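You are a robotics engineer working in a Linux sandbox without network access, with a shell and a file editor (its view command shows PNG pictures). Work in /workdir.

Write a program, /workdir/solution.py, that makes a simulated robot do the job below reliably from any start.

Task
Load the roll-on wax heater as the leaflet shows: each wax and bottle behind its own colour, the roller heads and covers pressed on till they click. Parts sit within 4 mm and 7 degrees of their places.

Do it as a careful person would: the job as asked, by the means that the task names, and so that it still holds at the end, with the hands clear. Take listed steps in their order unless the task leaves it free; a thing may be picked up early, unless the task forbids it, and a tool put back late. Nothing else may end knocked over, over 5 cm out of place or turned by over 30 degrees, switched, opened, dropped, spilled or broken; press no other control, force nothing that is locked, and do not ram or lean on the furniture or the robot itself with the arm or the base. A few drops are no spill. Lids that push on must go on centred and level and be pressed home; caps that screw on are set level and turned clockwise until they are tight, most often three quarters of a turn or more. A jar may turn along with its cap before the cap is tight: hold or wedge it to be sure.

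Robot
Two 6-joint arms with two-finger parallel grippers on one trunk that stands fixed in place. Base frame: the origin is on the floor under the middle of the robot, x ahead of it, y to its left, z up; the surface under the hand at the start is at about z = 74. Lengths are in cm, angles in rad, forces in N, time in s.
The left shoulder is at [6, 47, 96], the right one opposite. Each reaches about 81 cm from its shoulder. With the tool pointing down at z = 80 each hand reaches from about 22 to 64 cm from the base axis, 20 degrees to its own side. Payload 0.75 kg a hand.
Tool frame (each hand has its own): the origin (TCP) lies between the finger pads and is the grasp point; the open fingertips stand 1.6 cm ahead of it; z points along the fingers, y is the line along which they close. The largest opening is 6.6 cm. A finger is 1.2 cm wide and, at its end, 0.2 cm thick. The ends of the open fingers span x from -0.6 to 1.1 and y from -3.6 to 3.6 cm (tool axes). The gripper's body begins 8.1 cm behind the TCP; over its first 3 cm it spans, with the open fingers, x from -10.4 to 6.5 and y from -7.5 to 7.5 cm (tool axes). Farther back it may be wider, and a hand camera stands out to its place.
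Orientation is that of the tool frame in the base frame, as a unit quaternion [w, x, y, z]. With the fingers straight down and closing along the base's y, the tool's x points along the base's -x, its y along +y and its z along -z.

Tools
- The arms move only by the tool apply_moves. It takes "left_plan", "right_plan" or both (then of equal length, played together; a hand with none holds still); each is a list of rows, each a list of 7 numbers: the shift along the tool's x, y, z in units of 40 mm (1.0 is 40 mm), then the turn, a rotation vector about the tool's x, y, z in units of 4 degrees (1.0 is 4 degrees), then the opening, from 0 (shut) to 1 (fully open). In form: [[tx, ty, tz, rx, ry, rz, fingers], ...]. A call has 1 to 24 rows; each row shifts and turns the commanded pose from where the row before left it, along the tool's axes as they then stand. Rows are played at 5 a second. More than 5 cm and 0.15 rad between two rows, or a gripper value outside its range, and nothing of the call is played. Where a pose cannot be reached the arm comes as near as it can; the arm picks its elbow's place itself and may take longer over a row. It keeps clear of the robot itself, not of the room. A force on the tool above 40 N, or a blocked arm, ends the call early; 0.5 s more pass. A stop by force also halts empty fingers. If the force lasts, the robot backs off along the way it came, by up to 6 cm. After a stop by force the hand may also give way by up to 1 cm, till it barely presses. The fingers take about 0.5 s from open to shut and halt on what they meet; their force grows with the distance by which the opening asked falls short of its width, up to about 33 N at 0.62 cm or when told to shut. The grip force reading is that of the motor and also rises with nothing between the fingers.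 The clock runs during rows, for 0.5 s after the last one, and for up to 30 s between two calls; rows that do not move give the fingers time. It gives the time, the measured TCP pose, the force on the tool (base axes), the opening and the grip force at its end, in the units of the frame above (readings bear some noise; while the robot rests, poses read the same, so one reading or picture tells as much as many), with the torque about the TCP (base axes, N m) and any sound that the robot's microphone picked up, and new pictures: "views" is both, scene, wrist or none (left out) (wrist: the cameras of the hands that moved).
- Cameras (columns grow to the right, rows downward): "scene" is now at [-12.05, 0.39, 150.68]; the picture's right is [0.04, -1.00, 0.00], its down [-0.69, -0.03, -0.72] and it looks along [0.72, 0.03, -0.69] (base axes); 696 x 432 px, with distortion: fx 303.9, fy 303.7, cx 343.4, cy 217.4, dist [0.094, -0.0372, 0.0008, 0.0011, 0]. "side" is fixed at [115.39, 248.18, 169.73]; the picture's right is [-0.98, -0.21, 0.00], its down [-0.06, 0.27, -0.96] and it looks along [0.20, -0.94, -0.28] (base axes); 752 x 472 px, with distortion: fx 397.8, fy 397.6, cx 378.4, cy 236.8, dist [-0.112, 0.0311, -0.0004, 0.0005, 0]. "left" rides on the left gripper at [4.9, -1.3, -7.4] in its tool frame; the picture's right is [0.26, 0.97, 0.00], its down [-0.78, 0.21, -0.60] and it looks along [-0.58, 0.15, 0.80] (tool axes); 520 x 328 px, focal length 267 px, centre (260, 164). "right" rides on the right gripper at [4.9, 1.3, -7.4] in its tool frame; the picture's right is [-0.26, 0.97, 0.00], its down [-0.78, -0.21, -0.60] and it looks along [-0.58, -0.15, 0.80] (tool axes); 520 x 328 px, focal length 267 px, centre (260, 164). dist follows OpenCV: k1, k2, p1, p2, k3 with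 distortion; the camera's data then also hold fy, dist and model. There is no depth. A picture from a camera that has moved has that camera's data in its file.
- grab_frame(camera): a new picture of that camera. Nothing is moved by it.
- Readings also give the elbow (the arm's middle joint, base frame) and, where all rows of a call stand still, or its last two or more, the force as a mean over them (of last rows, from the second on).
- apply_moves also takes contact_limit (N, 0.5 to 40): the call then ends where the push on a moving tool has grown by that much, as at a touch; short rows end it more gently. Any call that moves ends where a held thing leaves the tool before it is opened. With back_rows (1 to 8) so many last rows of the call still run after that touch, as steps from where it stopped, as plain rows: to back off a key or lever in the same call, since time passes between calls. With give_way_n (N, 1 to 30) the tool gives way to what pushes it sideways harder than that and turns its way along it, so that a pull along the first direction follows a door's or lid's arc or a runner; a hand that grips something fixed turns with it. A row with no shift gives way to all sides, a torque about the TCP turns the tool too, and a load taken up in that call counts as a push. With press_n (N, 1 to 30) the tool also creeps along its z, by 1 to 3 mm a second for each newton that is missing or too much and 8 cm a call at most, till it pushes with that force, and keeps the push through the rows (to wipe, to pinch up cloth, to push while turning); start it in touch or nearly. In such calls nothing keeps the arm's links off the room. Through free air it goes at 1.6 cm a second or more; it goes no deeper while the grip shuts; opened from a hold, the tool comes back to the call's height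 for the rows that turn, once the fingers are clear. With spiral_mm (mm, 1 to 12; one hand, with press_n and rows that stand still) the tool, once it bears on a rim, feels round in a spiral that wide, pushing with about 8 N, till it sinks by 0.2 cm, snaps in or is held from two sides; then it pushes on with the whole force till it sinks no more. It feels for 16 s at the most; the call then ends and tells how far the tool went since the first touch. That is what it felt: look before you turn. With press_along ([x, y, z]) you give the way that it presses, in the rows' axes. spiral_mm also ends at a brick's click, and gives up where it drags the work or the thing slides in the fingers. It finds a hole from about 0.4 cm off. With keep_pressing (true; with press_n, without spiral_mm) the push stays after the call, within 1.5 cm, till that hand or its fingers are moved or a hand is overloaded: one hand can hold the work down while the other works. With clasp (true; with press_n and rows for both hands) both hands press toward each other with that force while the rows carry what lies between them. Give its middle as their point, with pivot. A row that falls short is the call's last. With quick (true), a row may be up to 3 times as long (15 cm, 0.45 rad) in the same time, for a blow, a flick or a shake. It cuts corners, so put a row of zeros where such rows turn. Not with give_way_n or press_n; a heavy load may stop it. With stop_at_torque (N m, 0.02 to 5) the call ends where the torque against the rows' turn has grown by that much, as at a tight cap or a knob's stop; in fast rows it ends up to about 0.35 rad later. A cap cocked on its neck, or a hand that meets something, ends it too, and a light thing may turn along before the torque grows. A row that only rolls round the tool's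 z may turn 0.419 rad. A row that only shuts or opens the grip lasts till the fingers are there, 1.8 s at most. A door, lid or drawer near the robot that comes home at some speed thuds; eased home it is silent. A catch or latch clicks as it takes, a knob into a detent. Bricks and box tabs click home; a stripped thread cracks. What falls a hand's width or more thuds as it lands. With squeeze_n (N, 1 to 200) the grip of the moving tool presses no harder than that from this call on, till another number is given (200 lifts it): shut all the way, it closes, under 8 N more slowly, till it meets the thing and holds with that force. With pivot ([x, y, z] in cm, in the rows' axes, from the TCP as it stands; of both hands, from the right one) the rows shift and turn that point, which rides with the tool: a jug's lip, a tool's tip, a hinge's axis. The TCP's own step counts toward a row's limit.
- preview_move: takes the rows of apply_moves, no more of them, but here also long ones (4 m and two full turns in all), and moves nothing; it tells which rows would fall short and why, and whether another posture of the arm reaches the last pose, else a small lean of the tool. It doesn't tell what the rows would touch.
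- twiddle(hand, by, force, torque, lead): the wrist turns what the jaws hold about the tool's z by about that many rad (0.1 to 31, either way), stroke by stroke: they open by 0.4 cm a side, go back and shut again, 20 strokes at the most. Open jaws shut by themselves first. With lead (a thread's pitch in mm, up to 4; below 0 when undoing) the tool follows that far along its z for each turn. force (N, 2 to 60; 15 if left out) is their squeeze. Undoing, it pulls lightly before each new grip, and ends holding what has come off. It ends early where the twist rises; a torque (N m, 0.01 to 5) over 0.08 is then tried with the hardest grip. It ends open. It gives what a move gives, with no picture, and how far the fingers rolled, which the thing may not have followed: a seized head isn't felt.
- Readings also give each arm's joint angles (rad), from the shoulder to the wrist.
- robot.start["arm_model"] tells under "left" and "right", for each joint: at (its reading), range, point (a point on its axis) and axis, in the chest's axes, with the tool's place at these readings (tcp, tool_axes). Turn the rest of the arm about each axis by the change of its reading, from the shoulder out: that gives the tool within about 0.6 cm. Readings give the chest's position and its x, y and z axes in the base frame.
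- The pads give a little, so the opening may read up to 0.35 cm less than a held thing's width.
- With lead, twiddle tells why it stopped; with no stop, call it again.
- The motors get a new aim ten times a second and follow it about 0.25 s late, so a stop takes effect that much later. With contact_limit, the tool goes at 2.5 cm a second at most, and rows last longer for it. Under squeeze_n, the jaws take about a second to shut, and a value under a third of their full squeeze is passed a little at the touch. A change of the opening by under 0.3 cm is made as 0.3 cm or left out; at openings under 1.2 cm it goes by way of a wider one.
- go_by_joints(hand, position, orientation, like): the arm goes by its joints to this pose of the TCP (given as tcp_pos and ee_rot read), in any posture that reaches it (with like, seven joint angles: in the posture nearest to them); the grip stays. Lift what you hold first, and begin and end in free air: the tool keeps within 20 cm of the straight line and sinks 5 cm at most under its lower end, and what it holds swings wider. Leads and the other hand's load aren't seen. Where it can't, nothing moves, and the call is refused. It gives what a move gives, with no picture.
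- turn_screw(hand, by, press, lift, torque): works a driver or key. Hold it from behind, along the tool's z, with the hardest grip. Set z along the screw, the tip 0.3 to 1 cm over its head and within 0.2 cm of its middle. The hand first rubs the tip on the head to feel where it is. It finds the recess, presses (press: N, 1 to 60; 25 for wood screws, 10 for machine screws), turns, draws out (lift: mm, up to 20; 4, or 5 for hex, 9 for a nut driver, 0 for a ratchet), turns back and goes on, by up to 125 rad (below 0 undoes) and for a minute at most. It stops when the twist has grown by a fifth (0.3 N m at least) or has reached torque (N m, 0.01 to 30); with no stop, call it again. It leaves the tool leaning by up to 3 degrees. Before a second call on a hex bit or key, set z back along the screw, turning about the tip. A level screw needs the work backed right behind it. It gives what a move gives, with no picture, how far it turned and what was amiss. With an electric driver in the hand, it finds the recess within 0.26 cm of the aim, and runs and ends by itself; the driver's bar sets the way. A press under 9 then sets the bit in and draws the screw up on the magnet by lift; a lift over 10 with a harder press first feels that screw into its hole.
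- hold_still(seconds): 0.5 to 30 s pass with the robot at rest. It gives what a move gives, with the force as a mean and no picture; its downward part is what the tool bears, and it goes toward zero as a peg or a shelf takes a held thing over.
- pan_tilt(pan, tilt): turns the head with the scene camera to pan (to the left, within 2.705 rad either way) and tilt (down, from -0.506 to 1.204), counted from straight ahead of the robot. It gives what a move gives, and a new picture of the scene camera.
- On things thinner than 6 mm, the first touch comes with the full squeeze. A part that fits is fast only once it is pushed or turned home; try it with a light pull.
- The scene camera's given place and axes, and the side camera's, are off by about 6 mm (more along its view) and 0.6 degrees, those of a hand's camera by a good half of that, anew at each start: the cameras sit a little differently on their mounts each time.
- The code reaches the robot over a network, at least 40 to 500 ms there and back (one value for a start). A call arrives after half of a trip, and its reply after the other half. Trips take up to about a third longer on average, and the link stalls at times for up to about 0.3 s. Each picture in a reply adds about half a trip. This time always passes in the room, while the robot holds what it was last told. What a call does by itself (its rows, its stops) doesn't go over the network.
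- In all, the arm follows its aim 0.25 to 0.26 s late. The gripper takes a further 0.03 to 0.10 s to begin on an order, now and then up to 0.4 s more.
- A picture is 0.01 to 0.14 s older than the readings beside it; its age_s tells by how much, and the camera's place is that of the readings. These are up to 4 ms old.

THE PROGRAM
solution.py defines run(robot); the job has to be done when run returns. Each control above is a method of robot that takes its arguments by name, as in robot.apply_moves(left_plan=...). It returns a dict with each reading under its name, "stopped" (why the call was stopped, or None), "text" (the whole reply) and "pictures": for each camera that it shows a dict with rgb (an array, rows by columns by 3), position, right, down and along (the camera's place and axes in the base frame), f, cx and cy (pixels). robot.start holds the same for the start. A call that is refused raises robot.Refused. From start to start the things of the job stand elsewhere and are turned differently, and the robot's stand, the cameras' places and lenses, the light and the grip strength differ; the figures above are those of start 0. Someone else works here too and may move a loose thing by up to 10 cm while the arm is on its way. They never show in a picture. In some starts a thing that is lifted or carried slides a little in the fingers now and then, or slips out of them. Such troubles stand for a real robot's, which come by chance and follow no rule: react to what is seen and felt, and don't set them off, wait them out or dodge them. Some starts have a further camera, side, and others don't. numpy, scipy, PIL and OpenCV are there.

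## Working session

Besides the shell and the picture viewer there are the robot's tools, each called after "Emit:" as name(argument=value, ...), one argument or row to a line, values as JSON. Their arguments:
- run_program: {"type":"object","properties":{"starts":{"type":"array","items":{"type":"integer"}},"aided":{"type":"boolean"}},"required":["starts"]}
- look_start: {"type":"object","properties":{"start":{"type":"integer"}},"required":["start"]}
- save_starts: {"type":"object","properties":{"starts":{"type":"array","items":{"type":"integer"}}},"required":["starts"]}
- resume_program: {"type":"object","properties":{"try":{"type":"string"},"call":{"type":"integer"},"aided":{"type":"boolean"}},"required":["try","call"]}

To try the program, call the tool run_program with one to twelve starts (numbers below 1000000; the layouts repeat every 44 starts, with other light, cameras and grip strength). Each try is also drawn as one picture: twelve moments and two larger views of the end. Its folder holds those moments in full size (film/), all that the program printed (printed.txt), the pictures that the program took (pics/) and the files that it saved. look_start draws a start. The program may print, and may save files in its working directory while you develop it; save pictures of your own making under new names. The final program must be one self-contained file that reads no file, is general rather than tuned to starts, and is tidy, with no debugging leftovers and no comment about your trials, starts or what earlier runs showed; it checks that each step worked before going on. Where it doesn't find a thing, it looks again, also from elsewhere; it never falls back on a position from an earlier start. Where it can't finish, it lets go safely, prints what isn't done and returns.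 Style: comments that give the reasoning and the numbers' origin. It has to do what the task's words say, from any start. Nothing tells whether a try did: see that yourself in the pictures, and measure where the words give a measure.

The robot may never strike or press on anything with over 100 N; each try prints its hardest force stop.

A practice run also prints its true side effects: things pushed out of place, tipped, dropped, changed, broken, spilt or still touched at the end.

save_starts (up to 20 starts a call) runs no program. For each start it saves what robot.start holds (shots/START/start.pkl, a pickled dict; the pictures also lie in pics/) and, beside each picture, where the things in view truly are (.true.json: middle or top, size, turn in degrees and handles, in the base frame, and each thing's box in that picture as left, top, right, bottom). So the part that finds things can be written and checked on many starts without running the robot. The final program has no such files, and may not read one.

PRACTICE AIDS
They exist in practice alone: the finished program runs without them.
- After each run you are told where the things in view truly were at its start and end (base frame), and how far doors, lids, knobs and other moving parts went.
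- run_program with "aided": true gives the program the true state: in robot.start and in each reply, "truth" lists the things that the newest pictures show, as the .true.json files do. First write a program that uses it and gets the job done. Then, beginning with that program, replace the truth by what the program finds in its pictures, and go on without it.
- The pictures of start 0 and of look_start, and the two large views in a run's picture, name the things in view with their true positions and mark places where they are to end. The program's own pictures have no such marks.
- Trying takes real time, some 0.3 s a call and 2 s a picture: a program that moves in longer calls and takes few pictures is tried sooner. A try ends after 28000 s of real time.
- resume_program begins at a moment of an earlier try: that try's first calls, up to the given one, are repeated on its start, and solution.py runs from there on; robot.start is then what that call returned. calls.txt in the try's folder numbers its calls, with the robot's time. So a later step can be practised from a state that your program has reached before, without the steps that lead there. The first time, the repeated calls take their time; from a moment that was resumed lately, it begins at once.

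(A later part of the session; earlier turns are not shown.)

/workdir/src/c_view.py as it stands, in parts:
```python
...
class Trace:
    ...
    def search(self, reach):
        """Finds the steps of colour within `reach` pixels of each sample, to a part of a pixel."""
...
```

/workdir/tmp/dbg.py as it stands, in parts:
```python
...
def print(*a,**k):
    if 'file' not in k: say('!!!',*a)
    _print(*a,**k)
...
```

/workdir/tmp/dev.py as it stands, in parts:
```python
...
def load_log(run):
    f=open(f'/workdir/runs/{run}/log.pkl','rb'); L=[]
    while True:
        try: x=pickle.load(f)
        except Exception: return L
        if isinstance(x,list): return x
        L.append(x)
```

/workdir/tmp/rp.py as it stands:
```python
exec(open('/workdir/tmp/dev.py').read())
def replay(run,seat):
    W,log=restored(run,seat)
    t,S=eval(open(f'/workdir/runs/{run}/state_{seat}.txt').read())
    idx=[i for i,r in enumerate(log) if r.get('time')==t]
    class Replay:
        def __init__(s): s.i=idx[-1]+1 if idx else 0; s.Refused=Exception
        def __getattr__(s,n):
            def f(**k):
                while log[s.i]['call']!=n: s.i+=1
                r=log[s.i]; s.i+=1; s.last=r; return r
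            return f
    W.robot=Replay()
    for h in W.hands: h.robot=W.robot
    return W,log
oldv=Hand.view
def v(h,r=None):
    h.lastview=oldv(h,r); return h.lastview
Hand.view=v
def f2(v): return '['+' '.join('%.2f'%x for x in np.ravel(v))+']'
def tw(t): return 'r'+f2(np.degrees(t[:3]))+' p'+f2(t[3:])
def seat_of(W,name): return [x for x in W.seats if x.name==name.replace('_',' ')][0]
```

```bash
cd /workdir; grep -A22 "SEAT rose cover" runs/028_start25/debug.txt | cut -c1-230; cat tmp/t62.py
```

```text
#343 SEAT rose cover t 906.7 cpu 140
  #343 seize plan left [56.08 25.85 77.33] lean 0 tool tilt 0 w 3.8/5.6 true [56.1, 26.0, 77.4] tilt 0 yaw -91.0
  #344 confirm True r[-0.10 -0.02 2.17] p[-0.21 -0.02 -0.02] err [0.01 -0.02 0.09] [3.34 1.01 0.65]
  #345 confirm True r[-0.10 -0.01 0.18] p[0.11 -0.11 0.01] err [0.01 -0.00 0.02] [4.43 1.18 0.72]
      #348 l miss r[-0.10 1.06 0.22] p[-0.15 -0.13 -0.68] F [0.00 -0.60 -2.40] w 3.71 
  #350 TROUBLE the left arm: stopped in row 8 (left hand): the held thing left the tool 
!!! rose cover: the left arm: stopped in row 8 (left hand): the held thing left the tool
  #355-357 inspect [76.94 13.15 77.13] lean 0 sc 0.54 -> [75.60 12.71 78.75] lean 33 sup 0.71 true [63.0, 26.0, 77.4] tilt 0 yaw -96.0
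  #357 seize plan left [62.77 25.89 77.15] lean 0 tool tilt 6 w 3.8/5.6 true [63.0, 26.0, 77.4] tilt 0 yaw -96.0
  #358 confirm True r[-0.00 0.00 0.30] p[0.04 0.02 0.03] err [-0.00 -0.00 -0.17] [3.30 1.03 0.69]
  #359 confirm True r[-0.00 0.01 0.98] p[0.36 -0.22 -0.01] err [-0.01 -0.00 0.03] [1.88 1.34 0.84]
      #363 l miss r[0.27 0.88 0.00] p[-0.20 0.04 -0.86] F [0.20 0.00 -2.20] w 3.76 
      #365 l miss r[0.17 -0.80 -0.36] p[0.08 -0.04 -0.22] F [-3.60 6.20 -2.10] w 3.76 
   #369 v3 mid [0.47 1.08 20.01] foot [0.36 0.88 17.09] yaw -0.3 lean 4.5 sup 0.73/147 true mid [0.32 1.19 20.10] yaw -1 tilt 5 | chg r[1.81 4.34 0.16] p[-0.26 0.12 0.75]
      #370 l miss r[0.61 -0.83 -0.31] p[0.19 0.02 -0.51] F [2.80 -6.30 1.20] w 3.76 
      #371 l miss r[0.21 -1.08 -0.32] p[0.25 0.08 -0.31] F [1.00 -1.50 1.30] w 3.76 
      #372 l miss r[-0.04 -0.99 -0.09] p[0.07 0.04 -0.04] F [-0.20 -0.80 1.60] w 3.76 
      #373 l miss r[-0.05 -0.19 -0.27] p[-0.01 -0.05 0.04] F [-0.30 -0.40 0.60] w 3.76 
   #377 v3 mid [-0.12 0.72 17.94] foot [-0.11 0.64 15.02] yaw 0.4 lean 1.6 sup 0.76/148 true mid [-0.29 0.81 18.00] yaw -1 tilt 1 | chg r[2.41 4.88 1.04] p[-0.43 0.16 -0.05]
      #378 l miss r[0.17 -0.48 0.04] p[0.13 -0.01 -0.05] F [0.90 -1.00 1.00] w 3.74 
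      #379 l miss r[0.27 -0.25 -0.44] p[0.07 0.04 -0.18] F [-1.60 1.20 0.30] w 3.74 
   #383 v3 mid [-0.03 0.98 13.25] foot [-0.01 1.04 10.33] yaw -1.2 lean 1.2 sup 0.74/144 true mid [-0.18 1.00 13.30] yaw -2 tilt 1 | chg r[-0.02 0.87 -0.42] p[0.04 0.02 0.19]
      #384 l miss r[-0.48 -0.02 -0.07] p[-0.02 -0.20 0.51] F [-0.30 0.90 7.00] w 3.72 
exec(open('/workdir/tmp/rp.py').read())
run=sys.argv[1]; log=load_log(run)
for i in range(int(sys.argv[2]),int(sys.argv[3])):
    r=log[i]
    if 'time' not in r: continue
    h='left' if 'left_plan' in r['args'] else 'right'
    p=tool(r,h); t=[ (x['centre'],x['yaw'],x['tilt']) for x in r.get('truth') or [] if sys.argv[4] in x['name'] and np.linalg.norm(np.array(x['centre'])-p.p)<15]
    print(i+1,h,f2(p.p),'z',f2(p.R[:,2]),'y',f2(p.R[:,1]),'F',r[h+'_force'],r[h+'_opening'],(r['stopped'] or '')[:70],list(r['pictures']),t)
```

```bash
cd /workdir; grep -n "" runs/028_start30/debug.txt | sed -n '1,12p;30,100p' | cut -c1-215
```

```text
1:#3 dock [52.63 0.19 74.00] -140.1 [([53.3, 0.8, 75.7], -140.0)]
2:#13 survey [('[56.04 26.26]', 0.85), ('[50.17 -37.63]', 0.84), ('[56.29 36.78]', 0.82), ('[49.05 26.22]', 0.82), ('[57.30 -38.78]', 0.81), ('[63.05 26.30]', 0.81), ('[43.26 -36.64]', 0.81), ('[45.20 -25.89]', 0.8)
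3:  #21 TROUBLE the right arm: out of reach 
4:!!! the right arm: out of reach
5:#24 dock [44.04 -1.94 74.00] -145.0 [([44.7, -1.3, 75.7], -145.0)]
6:#36 dock [28.51 -1.38 74.00] -92.8 [([29.2, -0.8, 75.7], -93.0)]
7:#37 SEAT honey hand piece t 126.6 cpu 38
8:  #37 seize plan left [56.29 36.78 78.68] lean 0 tool tilt 0 w 3.8/5.6 true [56.1, 36.7, 78.7] tilt 0 yaw -94.0
9:  #39 confirm True r[0.01 0.01 0.86] p[-0.22 0.07 0.04] err [-0.01 -0.01 -0.06] [1.88 -3.18 0.87]
10:  #40 confirm True r[-0.07 0.02 0.07] p[-0.02 0.01 0.01] err [0.00 -0.00 -0.06] [1.97 -3.32 0.91]
11:  #41 confirm True r[-0.04 0.02 -0.17] p[0.01 -0.02 0.01] err [-0.00 0.01 -0.11] [1.82 -3.36 0.97]
12:      #44 l miss r[0.34 1.12 -0.20] p[-0.07 0.08 -0.56] F [1.00 -0.40 -2.80] w 3.72 
30:      #71 l miss r[0.48 0.98 0.07] p[-0.34 0.19 -0.80] F [0.30 0.30 -2.50] w 3.77 
31:      #73 l miss r[1.72 0.18 -0.30] p[-0.23 0.24 -1.42] F [0.60 -1.10 0.70] w 3.77 
32:   #76 v2 mid [0.10 0.71 14.20] foot [-0.01 0.92 9.96] yaw 1.7 lean 3.3 sup 0.80/145 true mid [0.06 0.70 14.10] yaw 1 tilt 4 | chg r[-0.37 -3.21 1.87] p[0.41 -0.44 0.53]
33:      #77 l miss r[1.96 0.23 -0.05] p[0.10 0.55 -1.36] F [-0.10 -0.20 -1.00] w 3.77 
34:      #78 l miss r[2.04 0.31 -0.14] p[0.05 0.60 -1.24] F [-0.60 1.40 -0.20] w 3.77 
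35:      #79 l miss r[0.73 -0.48 -0.13] p[0.15 0.23 -0.66] F [2.90 -6.60 11.60] w 3.74 
36:      #80 l miss r[0.95 0.17 0.66] p[0.16 0.44 -0.62] F [1.40 -0.60 5.60] w 3.74 
37:   #81 v1 mid [-0.48 0.85 7.47] foot [-0.63 0.85 3.22] yaw -0.3 lean 2.0 sup 0.77/72 true mid [-0.55 0.87 7.50] yaw -1 tilt 3 | chg r[1.00 -0.31 -0.93] p[-0.02 0.07 -0.00]
38:      #82 l miss r[0.05 -0.29 0.44] p[0.19 0.13 0.57] F [0.10 0.40 13.60] w 3.74 
39:      #83 l miss r[-0.19 -0.53 0.54] p[0.20 0.01 0.49] F [-0.40 -2.00 16.80] w 3.74 
40:      #84 l miss r[0.08 -0.05 -0.38] p[0.30 -0.50 -0.09] F [2.60 -3.40 10.20] w 3.73 
41:      #85 l miss r[-0.32 -0.13 -0.27] p[-0.10 -0.90 0.97] F [-4.40 9.60 16.60] w 3.73 
42:      #86 l miss r[-0.32 -0.29 -0.27] p[-0.10 -0.90 0.97] F [-2.50 6.90 25.50] w 3.73 
43:      #87 l miss r[-0.02 -0.62 -0.61] p[-0.12 -0.86 0.50] F [0.50 0.30 19.00] w 3.73 
44:      #88 l miss r[-0.12 -0.38 -0.93] p[-0.13 -0.72 0.83] F [-1.60 6.30 26.10] w 3.73 
45:      #89 l miss r[-0.04 -0.63 -0.93] p[-0.19 -0.74 0.75] F [-2.10 4.30 30.50] w 3.74 
46:      #90 l miss r[-0.02 0.03 -0.70] p[-0.21 -0.80 0.38] F [-1.10 4.40 -2.20] w 3.74 
47:      #91 l miss r[-0.10 0.11 -0.70] p[-0.40 -1.01 0.60] F [-2.80 3.50 -0.60] w 5.64 
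48:   #95 v2 mid [1.16 0.78 6.51] foot [0.65 0.85 2.29] yaw -0.6 lean 7.0 sup 0.44/181 true mid [0.86 0.85 6.40] yaw 0 tilt 17 | chg r[6.94 -1.26 0.07] p[0.27 0.15 -0.19]
49:!!! rose hand piece: the hand piece does not sit as it should
50:  #96 seize plan right [30.03 -1.60 80.52] lean 7 tool tilt 7 w 3.8/5.6 true [30.0, -1.7, 80.4] tilt 17 yaw -93.0
51:  #98 confirm False [('[30.03 -1.60 80.52]', True)]
52:!!! rose hand piece: a part is no longer where it was
53:#100 dock [28.54 -1.36 74.00] -93.0 [([29.2, -0.8, 75.7], -93.0)]
54:  #123-125 inspect [64.17 34.72 77.40] lean 90 sc 0.50 -> None true [69.9, 36.7, 78.7] tilt 0 yaw -88.0
55:  #138-140 inspect [69.19 42.06 77.40] lean 90 sc 0.59 -> None true [69.9, 36.7, 78.7] tilt 0 yaw -88.0
56:  #205 seize plan left [69.89 36.89 78.74] lean 0 tool tilt 17 w 3.8/5.6 true [69.9, 36.7, 78.7] tilt 0 yaw -88.0
57:  #206 confirm True r[0.00 -0.00 1.68] p[-0.04 0.26 -0.01] err [-0.00 -0.00 0.08] [2.04 -3.23 1.10]
58:  #207 confirm True r[0.00 -0.00 0.41] p[0.03 0.16 -0.03] err [-0.00 0.00 0.16] [2.10 -3.10 1.08]
59:      #211 l miss r[-0.11 0.90 -0.04] p[-0.13 0.00 -0.69] F [0.10 0.30 -2.70] w 3.73 
60:      #215 l miss r[0.36 -0.96 -0.61] p[-0.10 0.10 0.27] F [-0.10 -0.10 15.90] w 3.73 
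61:   #218 v2 mid [0.03 0.62 15.48] foot [-0.03 0.64 11.23] yaw 0.7 lean 0.8 sup 0.78/137 true mid [0.06 0.80 15.50] yaw 0 tilt 1 | chg r[0.43 0.69 1.33] p[-0.13 -0.11 0.61]
62:      #219 l miss r[0.35 -1.00 -0.31] p[-0.18 -0.09 0.01] F [2.30 -6.80 6.40] w 3.73 
63:  #220 TROUBLE the left arm: stopped in row 2 (left hand): the force on the tool changed by as much as was asked 
64:!!! rose hand piece: the left arm: stopped in row 2 (left hand): the force on the tool changed by as much as was asked
65:      #221 l miss r[0.38 -0.74 -0.57] p[-0.09 -0.01 -0.41] F [1.90 -2.70 -3.50] w 3.73 
66:      #222 l miss r[-1.42 -0.34 -0.48] p[-0.26 -0.14 -0.80] F [0.30 0.80 -3.50] w 3.73 
67:#224 dock [28.54 -1.36 74.00] -93.0 [([29.2, -0.8, 75.7], -93.0)]
68:      #227 l miss r[-0.53 -0.79 -0.37] p[0.01 -0.12 0.28] F [-2.50 3.20 -0.80] w 3.73 
69:      #228 l miss r[-0.64 -0.79 -0.25] p[0.12 -0.30 0.22] F [-0.60 0.60 -0.40] w 3.73 
70:      #229 l miss r[0.04 -0.10 -0.62] p[-0.18 -0.04 0.28] F [-3.20 2.80 4.40] w 3.73 
71:      #230 l miss r[0.27 0.13 -0.63] p[-0.23 0.02 0.02] F [-2.30 1.50 1.00] w 6.6 
72:  #231 set down [42.00 13.16 78.25] lean 0
73:  #232-234 inspect [41.03 12.99 78.35] lean 180 sc 0.66 -> [41.07 12.89 78.30] lean 1 sup 0.76 true [41.2, 12.9, 78.2] tilt 0 yaw 177.0
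74:  #234 seize plan left [41.07 12.89 78.30] lean 1 tool tilt 1 w 3.8/5.6 true [41.2, 12.9, 78.2] tilt 0 yaw 177.0
75:  #235 confirm True r[0.00 0.00 1.39] p[0.18 0.21 0.04] err [0.00 0.00 -0.24] [-1.07 -3.72 1.38]
76:  #236 confirm True r[0.00 -0.00 0.41] p[-0.05 0.08 0.03] err [0.00 0.00 -0.19] [-0.95 -3.64 1.42]
77:      #239 l miss r[0.23 0.46 -0.02] p[-0.08 0.16 -0.46] F [-0.60 -1.40 -3.60] w 3.73 
78:      #240 l miss r[-1.59 -1.43 -0.71] p[-0.22 -0.50 1.08] F [1.50 -0.70 16.00] w 3.73 
79:   #245 v2 mid [1.02 0.63 15.46] foot [0.89 0.71 11.22] yaw 0.7 lean 2.1 sup 0.79/150 true mid [1.06 0.76 15.50] yaw 0 tilt 2 | chg r[3.27 0.28 1.43] p[-0.04 -0.20 -0.22]
80:      #246 l miss r[-0.77 -0.83 -0.54] p[-0.34 -0.29 0.05] F [2.90 -6.00 1.70] w 3.72 
81:  #247 TROUBLE the left arm: stopped in row 2 (left hand): the force on the tool changed by as much as was asked 
82:!!! rose hand piece: the left arm: stopped in row 2 (left hand): the force on the tool changed by as much as was asked
83:      #248 l miss r[-2.21 -1.29 -1.14] p[-0.04 -0.10 -1.50] F [-0.80 -0.20 -1.20] w 3.72 
84:#250 dock [28.54 -1.36 74.00] -93.0 [([29.2, -0.8, 75.7], -93.0)]
85:      #253 l miss r[-0.26 -0.81 -0.01] p[0.38 -0.13 0.84] F [-2.50 2.60 17.00] w 3.72 
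86:   #256 v2 mid [0.05 1.24 15.48] foot [-0.09 1.27 11.23] yaw -0.1 lean 2.0 sup 0.77/150 true mid [0.13 1.31 15.50] yaw 0 tilt 2 | chg r[2.21 0.34 -0.12] p[0.03 0.23 0.04]
87:      #257 l miss r[0.18 -0.57 0.48] p[0.52 0.02 0.04] F [2.70 -5.00 4.50] w 3.72 
88:  #258 TROUBLE the left arm: stopped in row 2 (left hand): the force on the tool changed by as much as was asked 
89:!!! rose hand piece: the left arm: stopped in row 2 (left hand): the force on the tool changed by as much as was asked
90:      #259 l miss r[0.57 -0.07 0.31] p[0.38 0.20 0.11] F [-1.10 1.50 -2.10] w 3.72 
91:      #260 l miss r[-0.40 0.27 0.53] p[-0.06 -0.19 -0.04] F [1.70 0.10 -2.70] w 3.72 
92:#263 dock [28.55 -1.36 74.00] -93.0 [([29.2, -0.8, 75.7], -93.0)]
93:      #267 l miss r[0.75 0.06 0.56] p[0.33 0.24 0.06] F [-3.90 3.60 -0.70] w 3.72 
94:      #268 l miss r[0.28 -0.05 0.37] p[0.25 0.12 0.03] F [0.30 0.10 1.00] w 3.72 
95:  #269 TROUBLE the left arm: stopped in row 6 (left hand): the force on the tool changed by as much as was asked 
96:      #270 l miss r[0.24 -0.11 0.10] p[0.01 0.07 0.01] F [-0.30 1.40 -0.10] w 6.6 
97:  #271 set down [42.00 13.16 78.25] lean 0
98:  #273-275 inspect [42.69 13.48 78.36] lean 180 sc 0.66 -> [42.68 13.41 78.34] lean 1 sup 0.77 true [42.9, 13.4, 78.2] tilt 0 yaw -2.0
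99:  #275 seize plan left [42.68 13.41 78.34] lean 1 tool tilt 1 w 3.8/5.6 true [42.9, 13.4, 78.2] tilt 0 yaw -2.0
100:  #276 confirm False [('[42.68 13.41 78.34]', True)]
```

```bash
cd /workdir; grep -n "" runs/028_start30/debug.txt | sed -n '12,30p' | cut -c1-215; python3 - <<'E'
exec(open('/workdir/tmp/rp.py').read())
log=load_log('028_start30')
for i in list(range(45,56))+list(range(70,90)):
    r=log[i]
    if 'left_plan' in r['args']: print(i+1,r['left_tcp_pos'],np.round(np.array(r['left_joint angles'])[[0,1,3,4,5,6]],3),r['left_force'],len(r['args']['left_plan']),{k:v for k,v in r['args'].items() if k not in('left_plan','views')},(r['stopped'] or '')[:150])
E
```

```text
12:      #44 l miss r[0.34 1.12 -0.20] p[-0.07 0.08 -0.56] F [1.00 -0.40 -2.80] w 3.72 
13:      #47 l miss r[1.54 0.18 -0.10] p[-0.27 0.54 -0.93] F [0.20 0.20 0.30] w 3.72 
14:   #50 v2 mid [-8.45 0.56 8.32] foot [-8.42 0.66 4.07] yaw -0.9 lean 1.3 sup 0.79/157 true mid [-8.54 0.55 8.20] yaw -1 tilt 1 | chg r[-1.96 -1.41 -0.80] p[0.21 -0.30 -0.36]
15:      #51 l miss r[1.41 -0.11 0.19] p[-0.18 0.48 -0.78] F [-2.60 4.70 3.40] w 3.72 
16:      #52 l miss r[1.57 0.37 0.09] p[-0.22 0.47 -1.07] F [-0.30 -0.10 -2.40] w 3.72 
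17:      #53 l miss r[0.82 -0.36 -0.36] p[0.05 0.25 -0.57] F [0.90 -1.40 9.00] w 3.72 
18:      #54 l miss r[0.68 0.46 0.12] p[-0.16 0.36 -0.53] F [0.20 -0.90 3.90] w 3.72 
19:   #55 v1 mid [-8.36 0.51 7.62] foot [-8.43 0.49 3.37] yaw -0.3 lean 0.9 sup 0.77/77 true mid [-8.44 0.56 7.60] yaw 0 tilt 1 | chg r[0.18 -0.14 -0.38] p[-0.04 -0.00 0.05]
20:      #56 l miss r[0.05 0.16 -0.15] p[-0.01 0.02 -0.10] F [1.30 -1.60 0.60] w 3.72 
21:      #57 l miss r[0.05 0.16 -0.07] p[0.01 0.02 0.06] F [0.60 -0.50 7.70] w 3.72 
22:      #58 l miss r[0.05 -0.17 -0.15] p[-0.01 0.03 0.04] F [0.00 -1.70 11.70] w 3.72 
23:      #59 l miss r[-0.03 -0.09 -0.14] p[-0.01 0.03 0.00] F [-0.50 -1.20 5.60] w 3.72 
24:      #60 l miss r[0.61 0.08 -0.25] p[-0.06 0.27 -0.38] F [0.50 -0.30 1.10] w 5.62 
25:   #64 v2 mid [-8.05 0.69 5.63] foot [-8.01 0.71 1.38] yaw -0.1 lean 0.6 sup 0.72/181 true mid [-8.05 0.78 5.60] yaw 0 tilt 0 | chg r[-0.46 -0.20 0.06] p[-0.05 -0.01 -0.01]
26:#64 SEAT rose hand piece t 192.8 cpu 45
27:  #64 seize plan left [63.02 37.04 78.68] lean 0 tool tilt 0 w 3.8/5.6 true [63.0, 36.7, 78.7] tilt 0 yaw -91.0
28:  #66 confirm True r[-0.12 0.13 -2.10] p[-0.11 -0.26 0.10] err [-0.00 -0.02 -0.00] [-2.34 3.09 1.92]
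29:  #67 confirm True r[-0.01 0.02 0.97] p[0.04 0.10 0.00] err [-0.00 -0.02 0.03] [-2.16 2.97 2.10]
30:      #71 l miss r[0.48 0.98 0.07] p[-0.34 0.19 -0.80] F [0.30 0.30 -2.50] w 3.77 
47 [30.17, 8.09, 85.24] [0.99 0.49 1.58 0.05 1.06 2.5 ] [0.2, 0.2, 0.3] 22 {} 
51 [30.23, 8.09, 84.46] [0.99 0.53 1.55 0.05 1.1  2.53] [-2.6, 4.7, 3.4] 2 {} 
52 [30.19, 8.08, 84.66] [0.99 0.53 1.54 0.06 1.11 2.52] [-0.3, -0.1, -2.4] 2 {'contact_limit': 12} 
53 [30.46, 7.86, 84.46] [0.99 0.53 1.55 0.06 1.09 2.51] [0.9, -1.4, 9.0] 6 {} 
54 [30.25, 7.97, 84.5] [0.99 0.53 1.55 0.07 1.09 2.51] [0.2, -0.9, 3.9] 9 {} 
56 [30.46, 7.66, 83.68] [0.99 0.54 1.55 0.08 1.06 2.5 ] [1.3, -1.6, 0.6] 17 {} 
71 [61.57, 37.48, 83.9] [ 0.16  0.85  0.97  0.03  1.28 -1.4 ] [0.3, 0.3, -2.5] 4 {} 
73 [29.87, -0.15, 90.6] [ 1.08  0.72  1.    0.06  1.48 -0.51] [0.6, -1.1, 0.7] 23 {} 
77 [30.14, 0.55, 89.24] [ 1.05  0.74  1.    0.1   1.49 -0.57] [-0.1, -0.2, -1.0] 3 {} 
78 [30.09, 0.6, 83.96] [ 1.05  0.79  1.09  0.1   1.36 -0.58] [-0.6, 1.4, -0.2] 5 {'contact_limit': 12} 
79 [30.19, 0.23, 83.84] [ 1.06  0.79  1.1   0.1   1.33 -0.58] [2.9, -6.6, 11.6] 8 {} 
80 [30.2, 0.44, 83.88] [ 1.05  0.79  1.1   0.11  1.33 -0.58] [1.4, -0.6, 5.6] 9 {} 
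82 [30.28, 0.16, 83.87] [ 1.05  0.77  1.13  0.13  1.29 -0.58] [0.1, 0.4, 13.6] 16 {} 
83 [30.29, 0.04, 83.79] [ 1.05  0.77  1.13  0.13  1.28 -0.58] [-0.4, -2.0, 16.8] 2 {} 
84 [30.39, -0.47, 83.21] [ 1.05  0.81  1.08  0.13  1.31 -0.59] [2.6, -3.4, 10.2] 2 {'press_n': 9, 'spiral_mm': 4, 'press_along': [0.017809409958915313, 0.05051583818732113, 0.9985644571128871]} 
85 [30.3, -1.36, 82.97] [ 1.06  0.84  1.04  0.13  1.31 -0.58] [-4.4, 9.6, 16.6] 4 {} 
86 [30.3, -1.36, 82.97] [ 1.06  0.84  1.04  0.13  1.31 -0.58] [-2.5, 6.9, 25.5] 4 {} 
87 [30.28, -1.32, 82.92] [ 1.06  0.83  1.04  0.12  1.31 -0.58] [0.5, 0.3, 19.0] 3 {} 
88 [30.27, -1.18, 82.83] [ 1.06  0.83  1.05  0.13  1.31 -0.59] [-1.6, 6.3, 26.1] 3 {} 
89 [30.21, -1.2, 82.75] [ 1.06  0.83  1.05  0.12  1.3  -0.59] [-2.1, 4.3, 30.5] 3 {} 
90 [30.19, -1.26, 83.13] [ 1.06  0.83  1.03  0.13  1.32 -0.58] [-1.1, 4.4, -2.2] 3 {} 
```

```bash
cd /workdir; python3 - <<'E'
import re,glob,numpy as np
# for each put: misses of the calls between first sight and second sight
for run in sorted(glob.glob('runs/028_*')+glob.glob('runs/021_*')):
    try: L=open(run+'/debug.txt').read().split('\n')
    except: continue
    out=[];st=0;cur=[]
    for l in L:
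        if 'SEAT' in l: st=0;cur=[];name=l.split('SEAT')[1].split(' t ')[0].split()[-1][:4]
        elif re.search(r'#\d+ v[123] ',l):
            st+=1
            if st==2: out.append(name+':'+'/'.join('%.1f'%c[2] for c in cur)+('!' if max(c[3] for c in cur)>8 else ''))
        elif ' miss ' in l and st==1:
            m=re.search(r'p\[(.*?)\] F \[(.*?)\]',l); cur.append([*map(float,m[1].split()),float(m[2].split()[2])])
    print(run[5:],' '.join(out))
E
```

```text
021_start2 piec:-0.3/0.2/0.4/-0.1 piec:0.1/0.2/0.2/-0.0 cart:0.1/0.0/0.1/-0.2 cart:-0.1/0.1/0.0/-0.1 head:0.1/0.1/0.1/0.0 head:-0.7/-0.1/0.2/0.1 cove:0.3/0.2/0.7/0.2 cove:0.1/0.7/0.6/0.3 bott:-0.2/-0.0/-0.1/0.2 bott:0.1/0.2/0.3/0.2
021_start3 piec:-0.0/-0.0/-0.1/0.1 piec:-0.6/-0.1/-0.0/-0.0 cart:-0.4/-0.8/-0.8/0.0 cart:-0.5/-0.5/-0.1/-0.2 head:0.1/-0.1/0.1/-0.0 head:-0.1/-0.1/-0.1/-0.0 cove:-0.5/-0.3/-0.2/0.1 cove:-0.3/-0.2/0.0/0.1 bott:-0.0/0.1/0.0/-0.0 bott:0.1/-0.0/-0.1/0.0
021_start4 piec:-0.3/-0.0/-0.1/0.1 piec:-0.5/-0.1/-0.1/-0.1 cart:-0.9/-0.9/-0.5/-0.1 cart:-1.0/-1.0/-0.2/-0.2 head:-0.4/-0.5/-0.3/-0.1 head:-0.5/-0.7/-0.3/-0.1 cove:-0.2/-0.1/-0.1/0.1 cove:-0.2/0.0/-0.1/-0.0 bott:-0.1/-0.1/-0.1/0.0 bott:0.2/0.3/0.2/0.1
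021_start6 piec:-0.4/-0.1/-0.2/0.0 piec:-0.8/-0.2/-0.2/-0.1 cart:-0.0/-0.0/-0.6/-0.3 cart:-1.1/-1.0/-0.7/-0.2 head:-0.4/-0.5/-0.4/-0.2 head:-0.7/-0.5/-0.6/-0.1 cove:-0.1/0.2/0.4/0.0 cove:-0.1/0.0/0.1/-0.0 bott:0.0/0.1/0.1/-0.0 bott:-0.1/0.1/-0.0/0.1
028_start20 piec:-0.0/0.1/0.1/-0.1 piec:-0.1/-0.1/-0.2/0.1 piec:-0.1/-0.3/0.1/0.1 cart:0.3/0.4/0.3/-0.1 cart:-0.8/-0.7/0.1/-0.1 cart:0.1/0.2/0.4/0.0 head:0.1/0.5/0.5/0.1 head:0.5/0.3/0.3/0.1 head:-0.6/-0.1/-0.0/0.2 cove:0.3/0.2/0.2/0.0 cove:0.0/0.1/0.1/0.1
028_start21 piec:-0.2/0.0/0.1/-0.2 piec:-0.4/0.1/-0.0/0.0 piec:-0.7/-0.2/-0.0/-0.0 cart:-0.1/0.1/0.0/0.0 cart:-0.0/-0.1/-0.0/0.0 cart:0.1/0.0/-0.2/0.1 head:0.1/0.2/0.2/-0.0 head:0.1/-0.0/0.2/0.1 head:0.3/0.2/0.2/0.1 cove:-0.6/-0.7/-0.3/0.1 cove:-0.3/-0.1/0.1/-0.1 cove:0.0/0.1/0.1/0.1 bott:0.0/-0.0/0.1/-0.3 bott:0.1/0.1/0.2/0.1
028_start22 piec:-0.1/-0.1/-0.1/-0.0 piec:-0.3/0.0/0.0/-0.2 piec:-0.2/-0.1/-0.1/-0.4 cart:-0.4/-0.2/-0.1/0.2 cart:-0.6/-0.3/0.1/-0.1 cart:-0.2/-0.8/-0.2/-0.0 head:0.0/0.1/-0.0/0.1 head:0.1/0.2/0.1/0.1 head:0.2/0.1/0.0/-0.2 cove:-0.5/-0.7/-0.3/0.1 cove:-0.3/-0.5/0.1/-0.1 cove:-0.0/-0.0/0.1/0.2 bott:0.1/0.0/0.1/-0.0 bott:0.5/0.7/0.6/0.1
028_start23 piec:-0.5/-0.3/0.1/0.0 piec:-0.3/-0.1/-0.1/-0.3 piec:-0.4/-0.2/-0.5/0.1 cart:-0.4/-0.3/-0.1/-0.1 cart:-0.4/-0.2/-0.2/-0.1 cart:-0.2/0.4/0.2/0.3 head:0.5/0.8/0.5/0.3 head:-0.1/0.1/0.5/0.1 head:-0.3/0.2/0.5/0.2 cove:-0.2/-0.2/-0.0/0.1
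028_start24 piec:-0.3/-0.2/-0.3/-0.1 piec:-0.4/-0.3/-0.2/-0.4 piec:-1.3/-0.4/-0.6/-0.1 cart:0.0/0.3/0.3/-0.1 cart:0.2/0.1/0.2/-0.1 cart:0.2/0.3/0.2/0.1 head:0.4/0.5/0.5/0.1 head:0.3/0.2/0.5/0.2 head:-0.2/-0.1/0.4/0.1 cove:-0.6/-0.4/0.1/0.1 cove:-0.4/-0.1/0.1/-0.1 cove:-0.3/-0.1/-0.2/-0.1 bott:-0.3/-0.1/0.1/-0.4! bott:0.2/0.4/0.5/-0.0
028_start25 piec:0.3/0.5/0.4/0.2 piec:-0.6/-0.0/0.0/-0.0 piec:-0.7/-0.2/-0.4/-0.1 cart:-0.0/0.0/-0.0/0.1 cart:0.0/-0.1/-0.1/-0.1 cart:-0.5/-0.5/0.1/0.1 head:0.3/0.3/0.3/0.1 head:0.2/0.3/0.4/-0.0 head:0.1/0.2/0.3/-0.2 cove:-0.9/-0.9/-0.1/-0.1 cove:-0.5/-0.3/-0.0/0.0 bott:-0.0/0.2/0.2/-0.0 bott:0.2/0.4/0.4/-0.0
028_start26 piec:-0.2/-0.0/-0.1/0.1 piec:-0.8/-0.5/-0.4/0.0 piec:-0.7/0.2/0.0/-0.2 cart:0.3/0.3/0.5/-0.1 cart:0.3/0.3/0.4/-0.1 cart:0.3/-0.2/-0.1/0.4 head:0.5/0.5/0.4/0.1 head:-0.2/0.4/0.3/-0.1 head:-0.2/0.0/0.3/0.1 cove:-0.8/-0.4/-0.2/0.1 cove:-0.1/-0.2/0.1/-0.0
028_start27 piec:-0.3/0.1/0.1/-0.0 piec:-0.1/-0.0/-0.1/0.1 piec:-0.2/-0.4/-0.1/-0.2 cart:0.1/0.1/0.1/0.1 cart:-0.2/-0.2/-0.4/-0.1 cart:-0.6/-0.4/-0.0/-0.1 head:0.0/0.1/0.2/-0.1 head:0.2/0.1/-0.1/0.0 head:-0.1/-0.8/-0.1/-0.2 cove:0.6/-0.0/-0.1/-0.2 cove:0.0/-0.3/0.0/-0.1 cove:-0.2/0.0/-0.1/0.1 bott:-0.0/0.1/0.1/-0.0 bott:0.6/0.6/0.7/0.1
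028_start28 piec:-0.3/-0.2/0.1/-0.1 piec:-0.4/-0.1/0.0/-0.3 piec:-0.2/-0.2/-0.1/-0.0 cart:-0.5/-0.2/-0.3/-0.0 cart:-0.5/-0.5/-0.5/-0.3 cart:-0.9/-0.6/-0.4/-0.1 head:-0.1/-0.1/-0.0/-0.0 head:-0.1/-0.2/-0.2/0.0 head:-0.4/-0.7/-0.5/-0.4 cove:-0.8/-0.7/-0.1/0.0 cove:-0.5/-0.3/0.0/0.1 cove:-0.1/0.2/0.0/0.0 bott:-0.0/0.2/0.1/-0.1 bott:0.1/0.0/0.0/0.0
028_start29 piec:-0.4/-0.2/-0.1/-0.1 piec:-0.7/-0.2/-0.2/-0.1 piec:-0.8/-0.3/-0.6/-0.1 cart:-0.3/0.0/0.1/-0.0 cart:-0.3/0.2/-0.3/0.2 cart:0.5/0.4/-0.1/-0.2 head:-0.1/0.0/-0.0/0.1 head:-0.1/0.0/0.0/-0.2 head:-0.3/-0.1/0.0/-0.2 cove:-0.9/-0.7/-0.4/0.1 cove:-0.6/-0.5/-0.4/0.1 cove:-0.2/0.1/0.1/0.1 bott:-0.0/0.1/0.1/0.1 bott:-0.1/0.1/0.1/-0.1
028_start30 piec:-0.8/-1.1/-0.6/-0.5! piec:-1.4/-1.2/-0.7/-0.6! piec:-0.0/-0.0/-0.1/-0.2 cart:0.3/0.6/0.6/0.1 cart:-0.1/0.4/0.4/0.1 head:0.6/0.7/0.7/0.1 head:0.5/0.7/0.5/0.4 cove:0.1/-0.1/0.2/-0.1 cove:-0.5/-0.4/-0.3/0.1 bott:-0.1/-0.0/0.1/0.0 bott:0.7/0.8/0.8/0.3
028_start31 piec:-0.5/-0.3/-0.1/-0.0 piec:-0.7/-0.2/-0.1/-0.1 piec:-0.6/-0.3/-0.4/-0.1 cart:-1.1/-1.3/-0.9/-0.4 cart:-1.0/-1.7/-1.2/-1.2! cart:-2.0/-2.1/-1.5/-0.5 head:-0.9/-1.3/-0.8/-0.4 head:-1.2/-1.4/-1.0/-0.6 head:-0.8/-1.4/-1.1/-0.6 cove:-0.8/-0.6/-0.0/-0.3 cove:-0.4/-0.2/-0.1/0.0 cove:-0.1/0.0/0.1/0.1 bott:0.1/0.1/0.1/0.1 bott:-0.1/0.0/0.1/-0.0
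```

```bash
cd /workdir; python3 - <<'E'
exec(open('/workdir/tmp/rp.py').read())
log=load_log('028_start25')
for i in list(range(345,356)):
    r=log[i]
    h='left' if 'left_plan' in r['args'] else 'right'
    print(i+1,h,r.get('time'),r.get(h+'_tcp_pos'),r.get(h+'_opening'),r.get(h+'_force'),len(r['args'].get(h+'_plan',[])),(r.get('stopped') or '')[:100],r.get('heard'),[(t['centre'],t['tilt']) for t in r.get('truth') or [] if 'cover' in t['name']])
print(np.round(log[349]['args']['left_plan'],2)); print(log[349]['text'][:700])
E
for s in 20 23 26; do tail -n 3 runs/028_start$s/debug.txt | cut -c1-200; ls runs/028_start$s | head -4; tail -2 runs/028_start$s/calls.txt; stat -c %y runs/028_start$s/debug.txt; done; for s in 21 22 24 25 27 28 29 30 31; do stat -c "$s %y" runs/028_start$s/debug.txt; done; free -m; dmesg 2>/dev/null | tail
```

```text
346 left 920.5 [56.0, 25.74, 79.03] 5.58 [1.4, -0.2, 1.8] 5  None [([28.6, -8.4, 86.2], 0), ([56.1, 26.0, 77.4], 0), ([63.0, 26.0, 77.4], 0)]
347 left 922.0 [56.01, 25.74, 79.01] 3.71 [2.3, -1.8, 6.0] 3  None [([28.6, -8.4, 86.2], 0), ([56.1, 26.0, 77.4], 0), ([63.0, 26.0, 77.4], 0)]
348 left 923.7 [55.86, 25.61, 81.83] 3.71 [0.0, -0.6, -2.4] 5  None [([28.6, -8.4, 86.2], 0), ([55.9, 25.9, 80.2], 1), ([63.0, 26.0, 77.4], 0)]
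349 right 925.4 [39.23, -10.43, 90.78] 6.6 [-4.6, -3.4, 0.6] 4  None [([28.6, -8.4, 86.2], 0), ([56.0, 25.8, 80.3], 1), ([63.0, 26.0, 77.4], 0)]
350 left 928.5 [52.7, 22.16, 97.86] 0.0 [-4.4, 2.3, -0.8] 21 stopped in row 8 (left hand): the held thing left the tool; the commanded pose is now the measured o thud [([28.6, -8.4, 86.2], 0), ([91.6, 35.5, 76.1], 90), ([63.0, 26.0, 77.4], 0)]
351 left 930.0 [52.8, 22.1, 97.89] 1.8 [2.8, -0.1, 0.4] 3  None [([28.6, -8.4, 86.2], 0), ([91.6, 35.3, 75.9], 90), ([63.0, 26.0, 77.4], 0)]
352 right 935.5 [24.12, -52.07, 100.11] 6.6 [2.8, -1.4, 0.9] 23  None [([28.6, -8.4, 86.2], 0), ([91.6, 35.3, 75.9], 90), ([63.0, 26.0, 77.4], 0)]
353 left 939.2 [45.63, 23.92, 97.25] 6.6 [6.2, -2.9, 0.0] 15  None [([28.6, -8.4, 86.2], 0), ([91.6, 35.3, 75.9], 90), ([63.0, 26.0, 77.4], 0)]
354 left 948.8 [48.02, 27.72, 97.73] 6.6 [-5.4, 1.3, -1.3] 3  None [([28.6, -8.4, 86.2], 0), ([91.6, 35.3, 75.9], 90), ([63.0, 26.0, 77.4], 0)]
355 left 950.8 [46.99, 15.03, 97.85] 6.6 [-5.8, 4.4, -2.2] 6  None [([28.6, -8.4, 86.2], 0), ([91.6, 35.3, 75.9], 90), ([63.0, 26.0, 77.4], 0)]
356 left 966.6 [61.17, 16.7, 86.14] 6.6 [-6.9, 4.3, -0.3] 8  None [([28.6, -8.4, 86.2], 0), ([91.6, 35.3, 75.9], 90), ([63.0, 26.0, 77.4], 0)]
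[[-0.03  0.05 -0.65  0.01 -0.01  0.01  0.  ]
 [-0.03  0.05 -0.65  0.01 -0.01  0.01  0.  ]
 [-0.03  0.05 -0.65  0.01 -0.01  0.01  0.  ]
 [-0.03  0.05 -0.65  0.01 -0.01  0.01  0.  ]
 [-0.03  0.05 -0.65  0.01 -0.01  0.01  0.  ]
 [-0.03  0.05 -0.65  0.01 -0.01  0.01  0.  ]
 [-0.51 -0.54 -0.01  0.1   0.02 -0.02  0.  ]
 [-0.51 -0.54 -0.01  0.1   0.02 -0.02  0.  ]
 [-0.51 -0.54 -0.    0.1   0.02 -0.02  0.  ]
 [-0.51 -0.55 -0.    0.1   0.02 -0.02  0.  ]
 [-0.51 -0.55  0.    0.1   0.02 -0.02  0.  ]
 [-0.51 -0.55  0.01  0.1   0.02 -0.02  0.  ]
 [-0.51 -0.55  0.01  0.1   0.02 -0.02  0.  ]
 [-0.51 -0.55  0.01  0.1   0.02 -0.02  0.  ]
 [-0.51 -0.55  0.01  0.1   0.02 -0.02  0.  ]
 [-0.51 -0.55  0.02  0.1   0.02 -0.02  0.  ]
 [-0.5  -0.55  0.02  0.1   0.02 -0.02  0.  ]
 [-0.5  -0.55  0.02  0.1   0.02 -0.02  0.  ]
 [-0.5  -0.55  0.03  0.1   0.02 -0.02  0.  ]
 [ 0.04 -0.01  0.57 -0.08 -0.2  -0.    0.  ]
 [ 0.    0.    0.    0.    0.    0.    0.  ]]
time: 928.5
left_tcp_pos: [52.7, 22.16, 97.86]
left_ee_rot: [0.032, 0.702, 0.711, 0.01]
left_force: [-4.4, 2.3, -0.8]
left_ft_torque: [-0.02, -0.06, -0.02]
left_opening: 0.0
left_gripper_force: 22.4
left_joint angles: [0.489, 0.586, 0.0, 0.981, 0.0, 1.508, -1.07]
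left_elbow: [25.0, 36.91, 117.7]
right_tcp_pos: [39.27, -10.39, 90.86]
right_ee_rot: [-0.124, 0.887, -0.322, -0.307]
right_force: [-0.2, 0.4, -0.2]
right_ft_torque: [-0.03, 0.0, -0.02]
right_opening: 6.6
right_gripper_force: 0.0
right_joint angles: [0.586, 0.646, 0.0, 1.262, 0.653, 1.461, -2.011]
right_elbow: [25.0, -34.41, 116.41]
left joints allow a turn about the tool's z of: [1.92, -4.014]
chest position: [-0.01, 0.0, 96.01]
che
      #351 l miss r[0.16 0.03 -0.06] p[0.09 -0.05 -0.14] F [-1.60 3.80 5.40] w 3.68 
      #352 l miss r[0.16 0.03 -0.06] p[0.09 -0.05 0.00] F [-0.40 0.40 6.20] w 3.68 
      #353 l miss r[0.41 0.27 -0.05] p[0.01 0.08 -0.31] F [0.70 -0.20 1.70] w 5.6 
debug.txt
ex01.jpg
ex01.pkl
log.pkl
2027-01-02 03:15:01.474572198 +0000
      #355 l miss r[0.12 -0.33 -0.97] p[0.04 -0.08 -0.24] F [0.10 -2.60 22.90] w 3.68 {'heard': 'snap'}
      #356 l miss r[-0.13 -0.07 -0.85] p[0.07 -0.07 0.01] F [-1.20 1.90 5.20] w 3.68 
      #357 l miss r[-0.22 0.02 -0.78] p[0.06 -0.09 0.02] F [-1.20 1.60 0.40] w 5.58 
debug.txt
ex01.jpg
ex01.pkl
log.pkl
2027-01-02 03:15:00.234572139 +0000
   #357 v3 mid [-0.07 0.55 18.55] foot [-0.12 0.49 15.62] yaw -0.2 lean 1.6 sup 0.68/134 true mid [-0.09 0.50 18.50] yaw 0 tilt 2 | chg r[0.72 1.15 -0.34] p[-0.09 0.10 0.27]
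      #358 l miss r[0.01 -0.23 -0.22] p[0.18 -0.28 0.03] F [0.30 -0.30 1.00] w 3.7 
      #359 l miss r[0.09 -0.15 0.03] p[0.01 -0.02 -0.19] F [0.60 -2.00 0.20] w 3.7 
debug.txt
log.pkl
m0038.jpg
m0043.jpg
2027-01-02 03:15:02.294572237 +0000
21 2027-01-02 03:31:57.690620779 +0000
22 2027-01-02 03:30:42.870617203 +0000
24 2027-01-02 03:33:19.158624674 +0000
25 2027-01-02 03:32:48.258623197 +0000
27 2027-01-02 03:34:06.258626926 +0000
28 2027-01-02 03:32:14.750621595 +0000
29 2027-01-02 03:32:59.182623719 +0000
30 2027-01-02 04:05:07.130715887 +0000
31 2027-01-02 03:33:22.190624819 +0000
               total        used        free      shared  buff/cache   available
Mem:            3984         407        3124          13         693        3577
Swap:              0           0           0tail: cannot open 'runs/028_start20/calls.txt' for reading: No such file or directory
tail: cannot open 'runs/028_start23/calls.txt' for reading: No such file or directory
tail: cannot open 'runs/028_start26/calls.txt' for reading: No such file or directory
```

```bash
cd /workdir; for s in 20 21 22 23 24 25 26; do echo == $s; grep -B2 -A4 "confirm False" runs/028_start$s/debug.txt | grep -v " miss " | cut -c1-190; done; echo == 27; grep -B6 -A8 "not to be seen" runs/028_start27/debug.txt | cut -c1-200
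```

```text
== 20
#27 SEAT honey hand piece t 112.0 cpu 39
  #27 seize plan left [48.86 31.44 78.67] lean 0 tool tilt 0 w 3.8/5.6 true [48.7, 31.7, 78.7] tilt 0 yaw -93.0
  #28 confirm False [('[48.86 31.44 78.67]', True)]
!!! honey hand piece: a part is no longer where it was
  #29-31 inspect [48.94 31.53 78.48] lean 1 sc 0.77 -> [48.87 31.50 78.72] lean 1 sup 0.77 true [48.7, 31.7, 78.7] tilt 0 yaw -93.0
  #31 seize plan left [48.87 31.50 78.72] lean 1 tool tilt 1 w 3.8/5.6 true [48.7, 31.7, 78.7] tilt 0 yaw -93.0
  #32 confirm True r[0.08 -0.01 -0.23] p[-0.19 0.19 -0.01] err [0.01 -0.00 -0.01] [0.08 1.30 -1.16]
== 21
  #271 seize plan right [56.23 -22.78 75.87] lean 0 tool tilt 18 w 2.4/4.2 true [56.3, -22.9, 75.8] tilt 0 yaw -82.0
  #272 confirm True r[0.00 -0.01 0.27] p[-0.58 0.02 0.01] err [0.00 0.00 -0.06] [-2.80 0.18 -2.32]
  #273 confirm False [('[55.65 -22.75 75.88]', True)]
!!! honey roller head: a part is no longer where it was
  #276-278 inspect [47.89 -26.46 75.61] lean 0 sc 0.77 -> [47.52 -26.50 76.00] lean 0 sup 0.75 true [47.6, -26.4, 75.8] tilt 0 yaw -95.0
  #278 seize plan right [47.52 -26.50 76.00] lean 0 tool tilt 18 w 2.4/4.2 true [47.6, -26.4, 75.8] tilt 0 yaw -95.0
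  #279 confirm True r[0.00 0.00 0.53] p[0.05 -0.18 0.00] err [-0.00 -0.00 -0.03] [0.01 0.70 -1.48]
== 22
  #78 seize plan left [64.96 41.89 78.78] lean 0 tool tilt 18 w 3.8/5.6 true [64.9, 41.7, 78.7] tilt 0 yaw -88.0
  #80 confirm True r[0.00 -0.00 3.53] p[0.05 0.59 0.05] err [0.00 0.00 -0.30] [-0.64 -2.79 0.41]
  #81 confirm False [('[65.01 42.48 78.82]', True)]
!!! aloe hand piece: a part is no longer where it was
  #85-87 inspect [65.44 41.57 78.49] lean 0 sc 0.75 -> [64.75 41.99 78.65] lean 2 sup 0.80 true [64.9, 41.7, 78.7] tilt 0 yaw -88.0
  #87 seize plan left [64.75 41.99 78.65] lean 2 tool tilt 10 w 3.8/5.6 true [64.9, 41.7, 78.7] tilt 0 yaw -88.0
  #88 confirm True r[0.00 -0.04 -0.59] p[0.13 -0.36 -0.00] err [0.00 0.01 0.03] [-0.64 1.52 2.10]
== 23
#192 SEAT rose cartridge t 511.5 cpu 69
  #192 seize plan right [65.16 -39.09 79.76] lean 0 tool tilt 12 w 2.4/4.2 true [64.9, -39.0, 79.7] tilt 0 yaw -89.0
  #193 confirm False [('[65.16 -39.09 79.76]', True)]
!!! rose cartridge: a part is no longer where it was
  #195-197 inspect [64.84 -38.86 79.55] lean 1 sc 0.89 -> [64.86 -39.02 79.66] lean 0 sup 0.82 true [64.9, -39.0, 79.7] tilt 0 yaw -89.0
  #197 seize plan right [64.86 -39.02 79.66] lean 0 tool tilt 6 w 2.4/4.2 true [64.9, -39.0, 79.7] tilt 0 yaw -89.0
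  #198 confirm True r[0.00 0.01 -0.13] p[0.02 0.03 0.02] err [-0.00 0.00 -0.05] [1.79 -2.13 1.14]
== 24
  #229 seize plan right [44.06 -33.05 75.81] lean 0 tool tilt 0 w 2.4/4.2 true [44.2, -33.3, 75.8] tilt 0 yaw -95.0
  #230 confirm True r[0.01 -0.01 2.27] p[0.16 -0.25 -0.02] err [0.04 0.01 -0.03] [-1.45 -0.12 -0.79]
  #231 confirm False [('[44.21 -33.30 75.79]', True)]
!!! aloe roller head: a part is no longer where it was
  #233-235 inspect [47.64 -39.39 75.54] lean 175 sc 0.68 -> [47.96 -39.08 75.73] lean 2 sup 0.75 true [47.8, -39.2, 75.8] tilt 0 yaw -93.0
  #235 seize plan right [47.96 -39.08 75.73] lean 2 tool tilt 2 w 2.4/4.2 true [47.8, -39.2, 75.8] tilt 0 yaw -93.0
  #236 confirm True r[0.01 0.04 -1.76] p[-0.34 0.25 0.02] err [-0.01 -0.01 0.06] [-2.27 -1.76 -1.59]
== 25
  #248 seize plan right [54.26 -28.11 75.82] lean 0 tool tilt 0 w 2.4/4.2 true [54.2, -28.0, 75.8] tilt 0 yaw -92.0
  #249 confirm True r[-0.01 -0.00 0.40] p[0.09 -0.16 0.02] err [-0.01 0.01 -0.16] [1.81 4.63 -2.96]
  #250 confirm False [('[54.35 -28.27 75.84]', True)]
!!! rose roller head: a part is no longer where it was
  #252-254 inspect [51.29 -32.77 75.54] lean 175 sc 0.74 -> [51.55 -32.99 75.72] lean 2 sup 0.82 true [51.5, -32.9, 75.8] tilt 0 yaw -96.0
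  #254 seize plan right [51.55 -32.99 75.72] lean 2 tool tilt 2 w 2.4/4.2 true [51.5, -32.9, 75.8] tilt 0 yaw -96.0
  #255 confirm True r[-0.01 -0.01 0.50] p[-0.00 0.03 0.02] err [0.01 -0.02 -0.18] [1.09 3.85 -2.69]
== 26
== 27
   #424 v2 mid [15.31 1.40 21.86] foot [15.32 1.07 17.15] yaw 0.2 lean 4.0 sup 0.69/59 true mid [15.20 1.30 22.00] yaw -84 tilt 2 | chg r[-0.59 4.18 0.19] p[0.40 -0.37 0.33]
      #425 r miss r[0.69 -0.52 -0.37] p[0.09 -0.28 0.59] F [2.50 3.00 -0.30] w 2.98 
      #426 r miss r[0.75 -0.68 0.27] p[0.21 -0.02 0.55] F [0.80 0.80 1.30] w 2.98 
      #427 r miss r[0.76 -0.64 -0.05] p[0.26 0.02 0.73] F [1.10 0.60 1.40] w 2.98 
      #428 r miss r[0.36 -0.22 -0.10] p[0.14 -0.02 0.10] F [1.00 -0.10 1.40] w 2.98 
   #429 v1 mid [14.78 0.81 8.73] foot [14.71 0.84 4.00] yaw -0.1 lean 0.9 sup 0.38/24 true mid [14.40 0.30 8.30] yaw -83 tilt 3 | chg r[0.49 -0.14 0.00] p[-0.08 -0.12 0.06]
!!! purple bottle: the held part is not to be seen
      #431 r miss r[0.40 -0.44 0.20] p[-0.07 -0.26 0.37] F [-1.10 0.50 -3.10] w 2.95 
      #434 r miss r[0.69 -0.62 0.07] p[0.33 0.09 0.81] F [0.60 0.40 0.60] w 2.95 
      #435 r miss r[0.60 -0.37 0.01] p[0.35 0.11 0.65] F [0.40 0.40 0.80] w 2.95 
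  #436 TROUBLE the right arm: stopped in row 7 (right hand): the force on the tool changed by as much as was asked 
      #437 r miss r[0.08 0.08 0.01] p[0.02 0.01 0.00] F [0.70 1.10 0.40] w 6.55 
  #438 set down [42.00 -9.17 78.72] lean 0
  #439-441 inspect [41.56 -8.58 78.92] lean 1 sc 0.70 -> [42.31 -8.81 78.48] lean 0 sup 0.84 true [42.3, -8.7, 78.8] tilt 0 yaw -173.0
  #441 seize plan right [42.31 -8.81 78.48] lean 0 tool tilt 10 w 3.2/5.0 true [42.3, -8.7, 78.8] tilt 0 yaw -173.0
```

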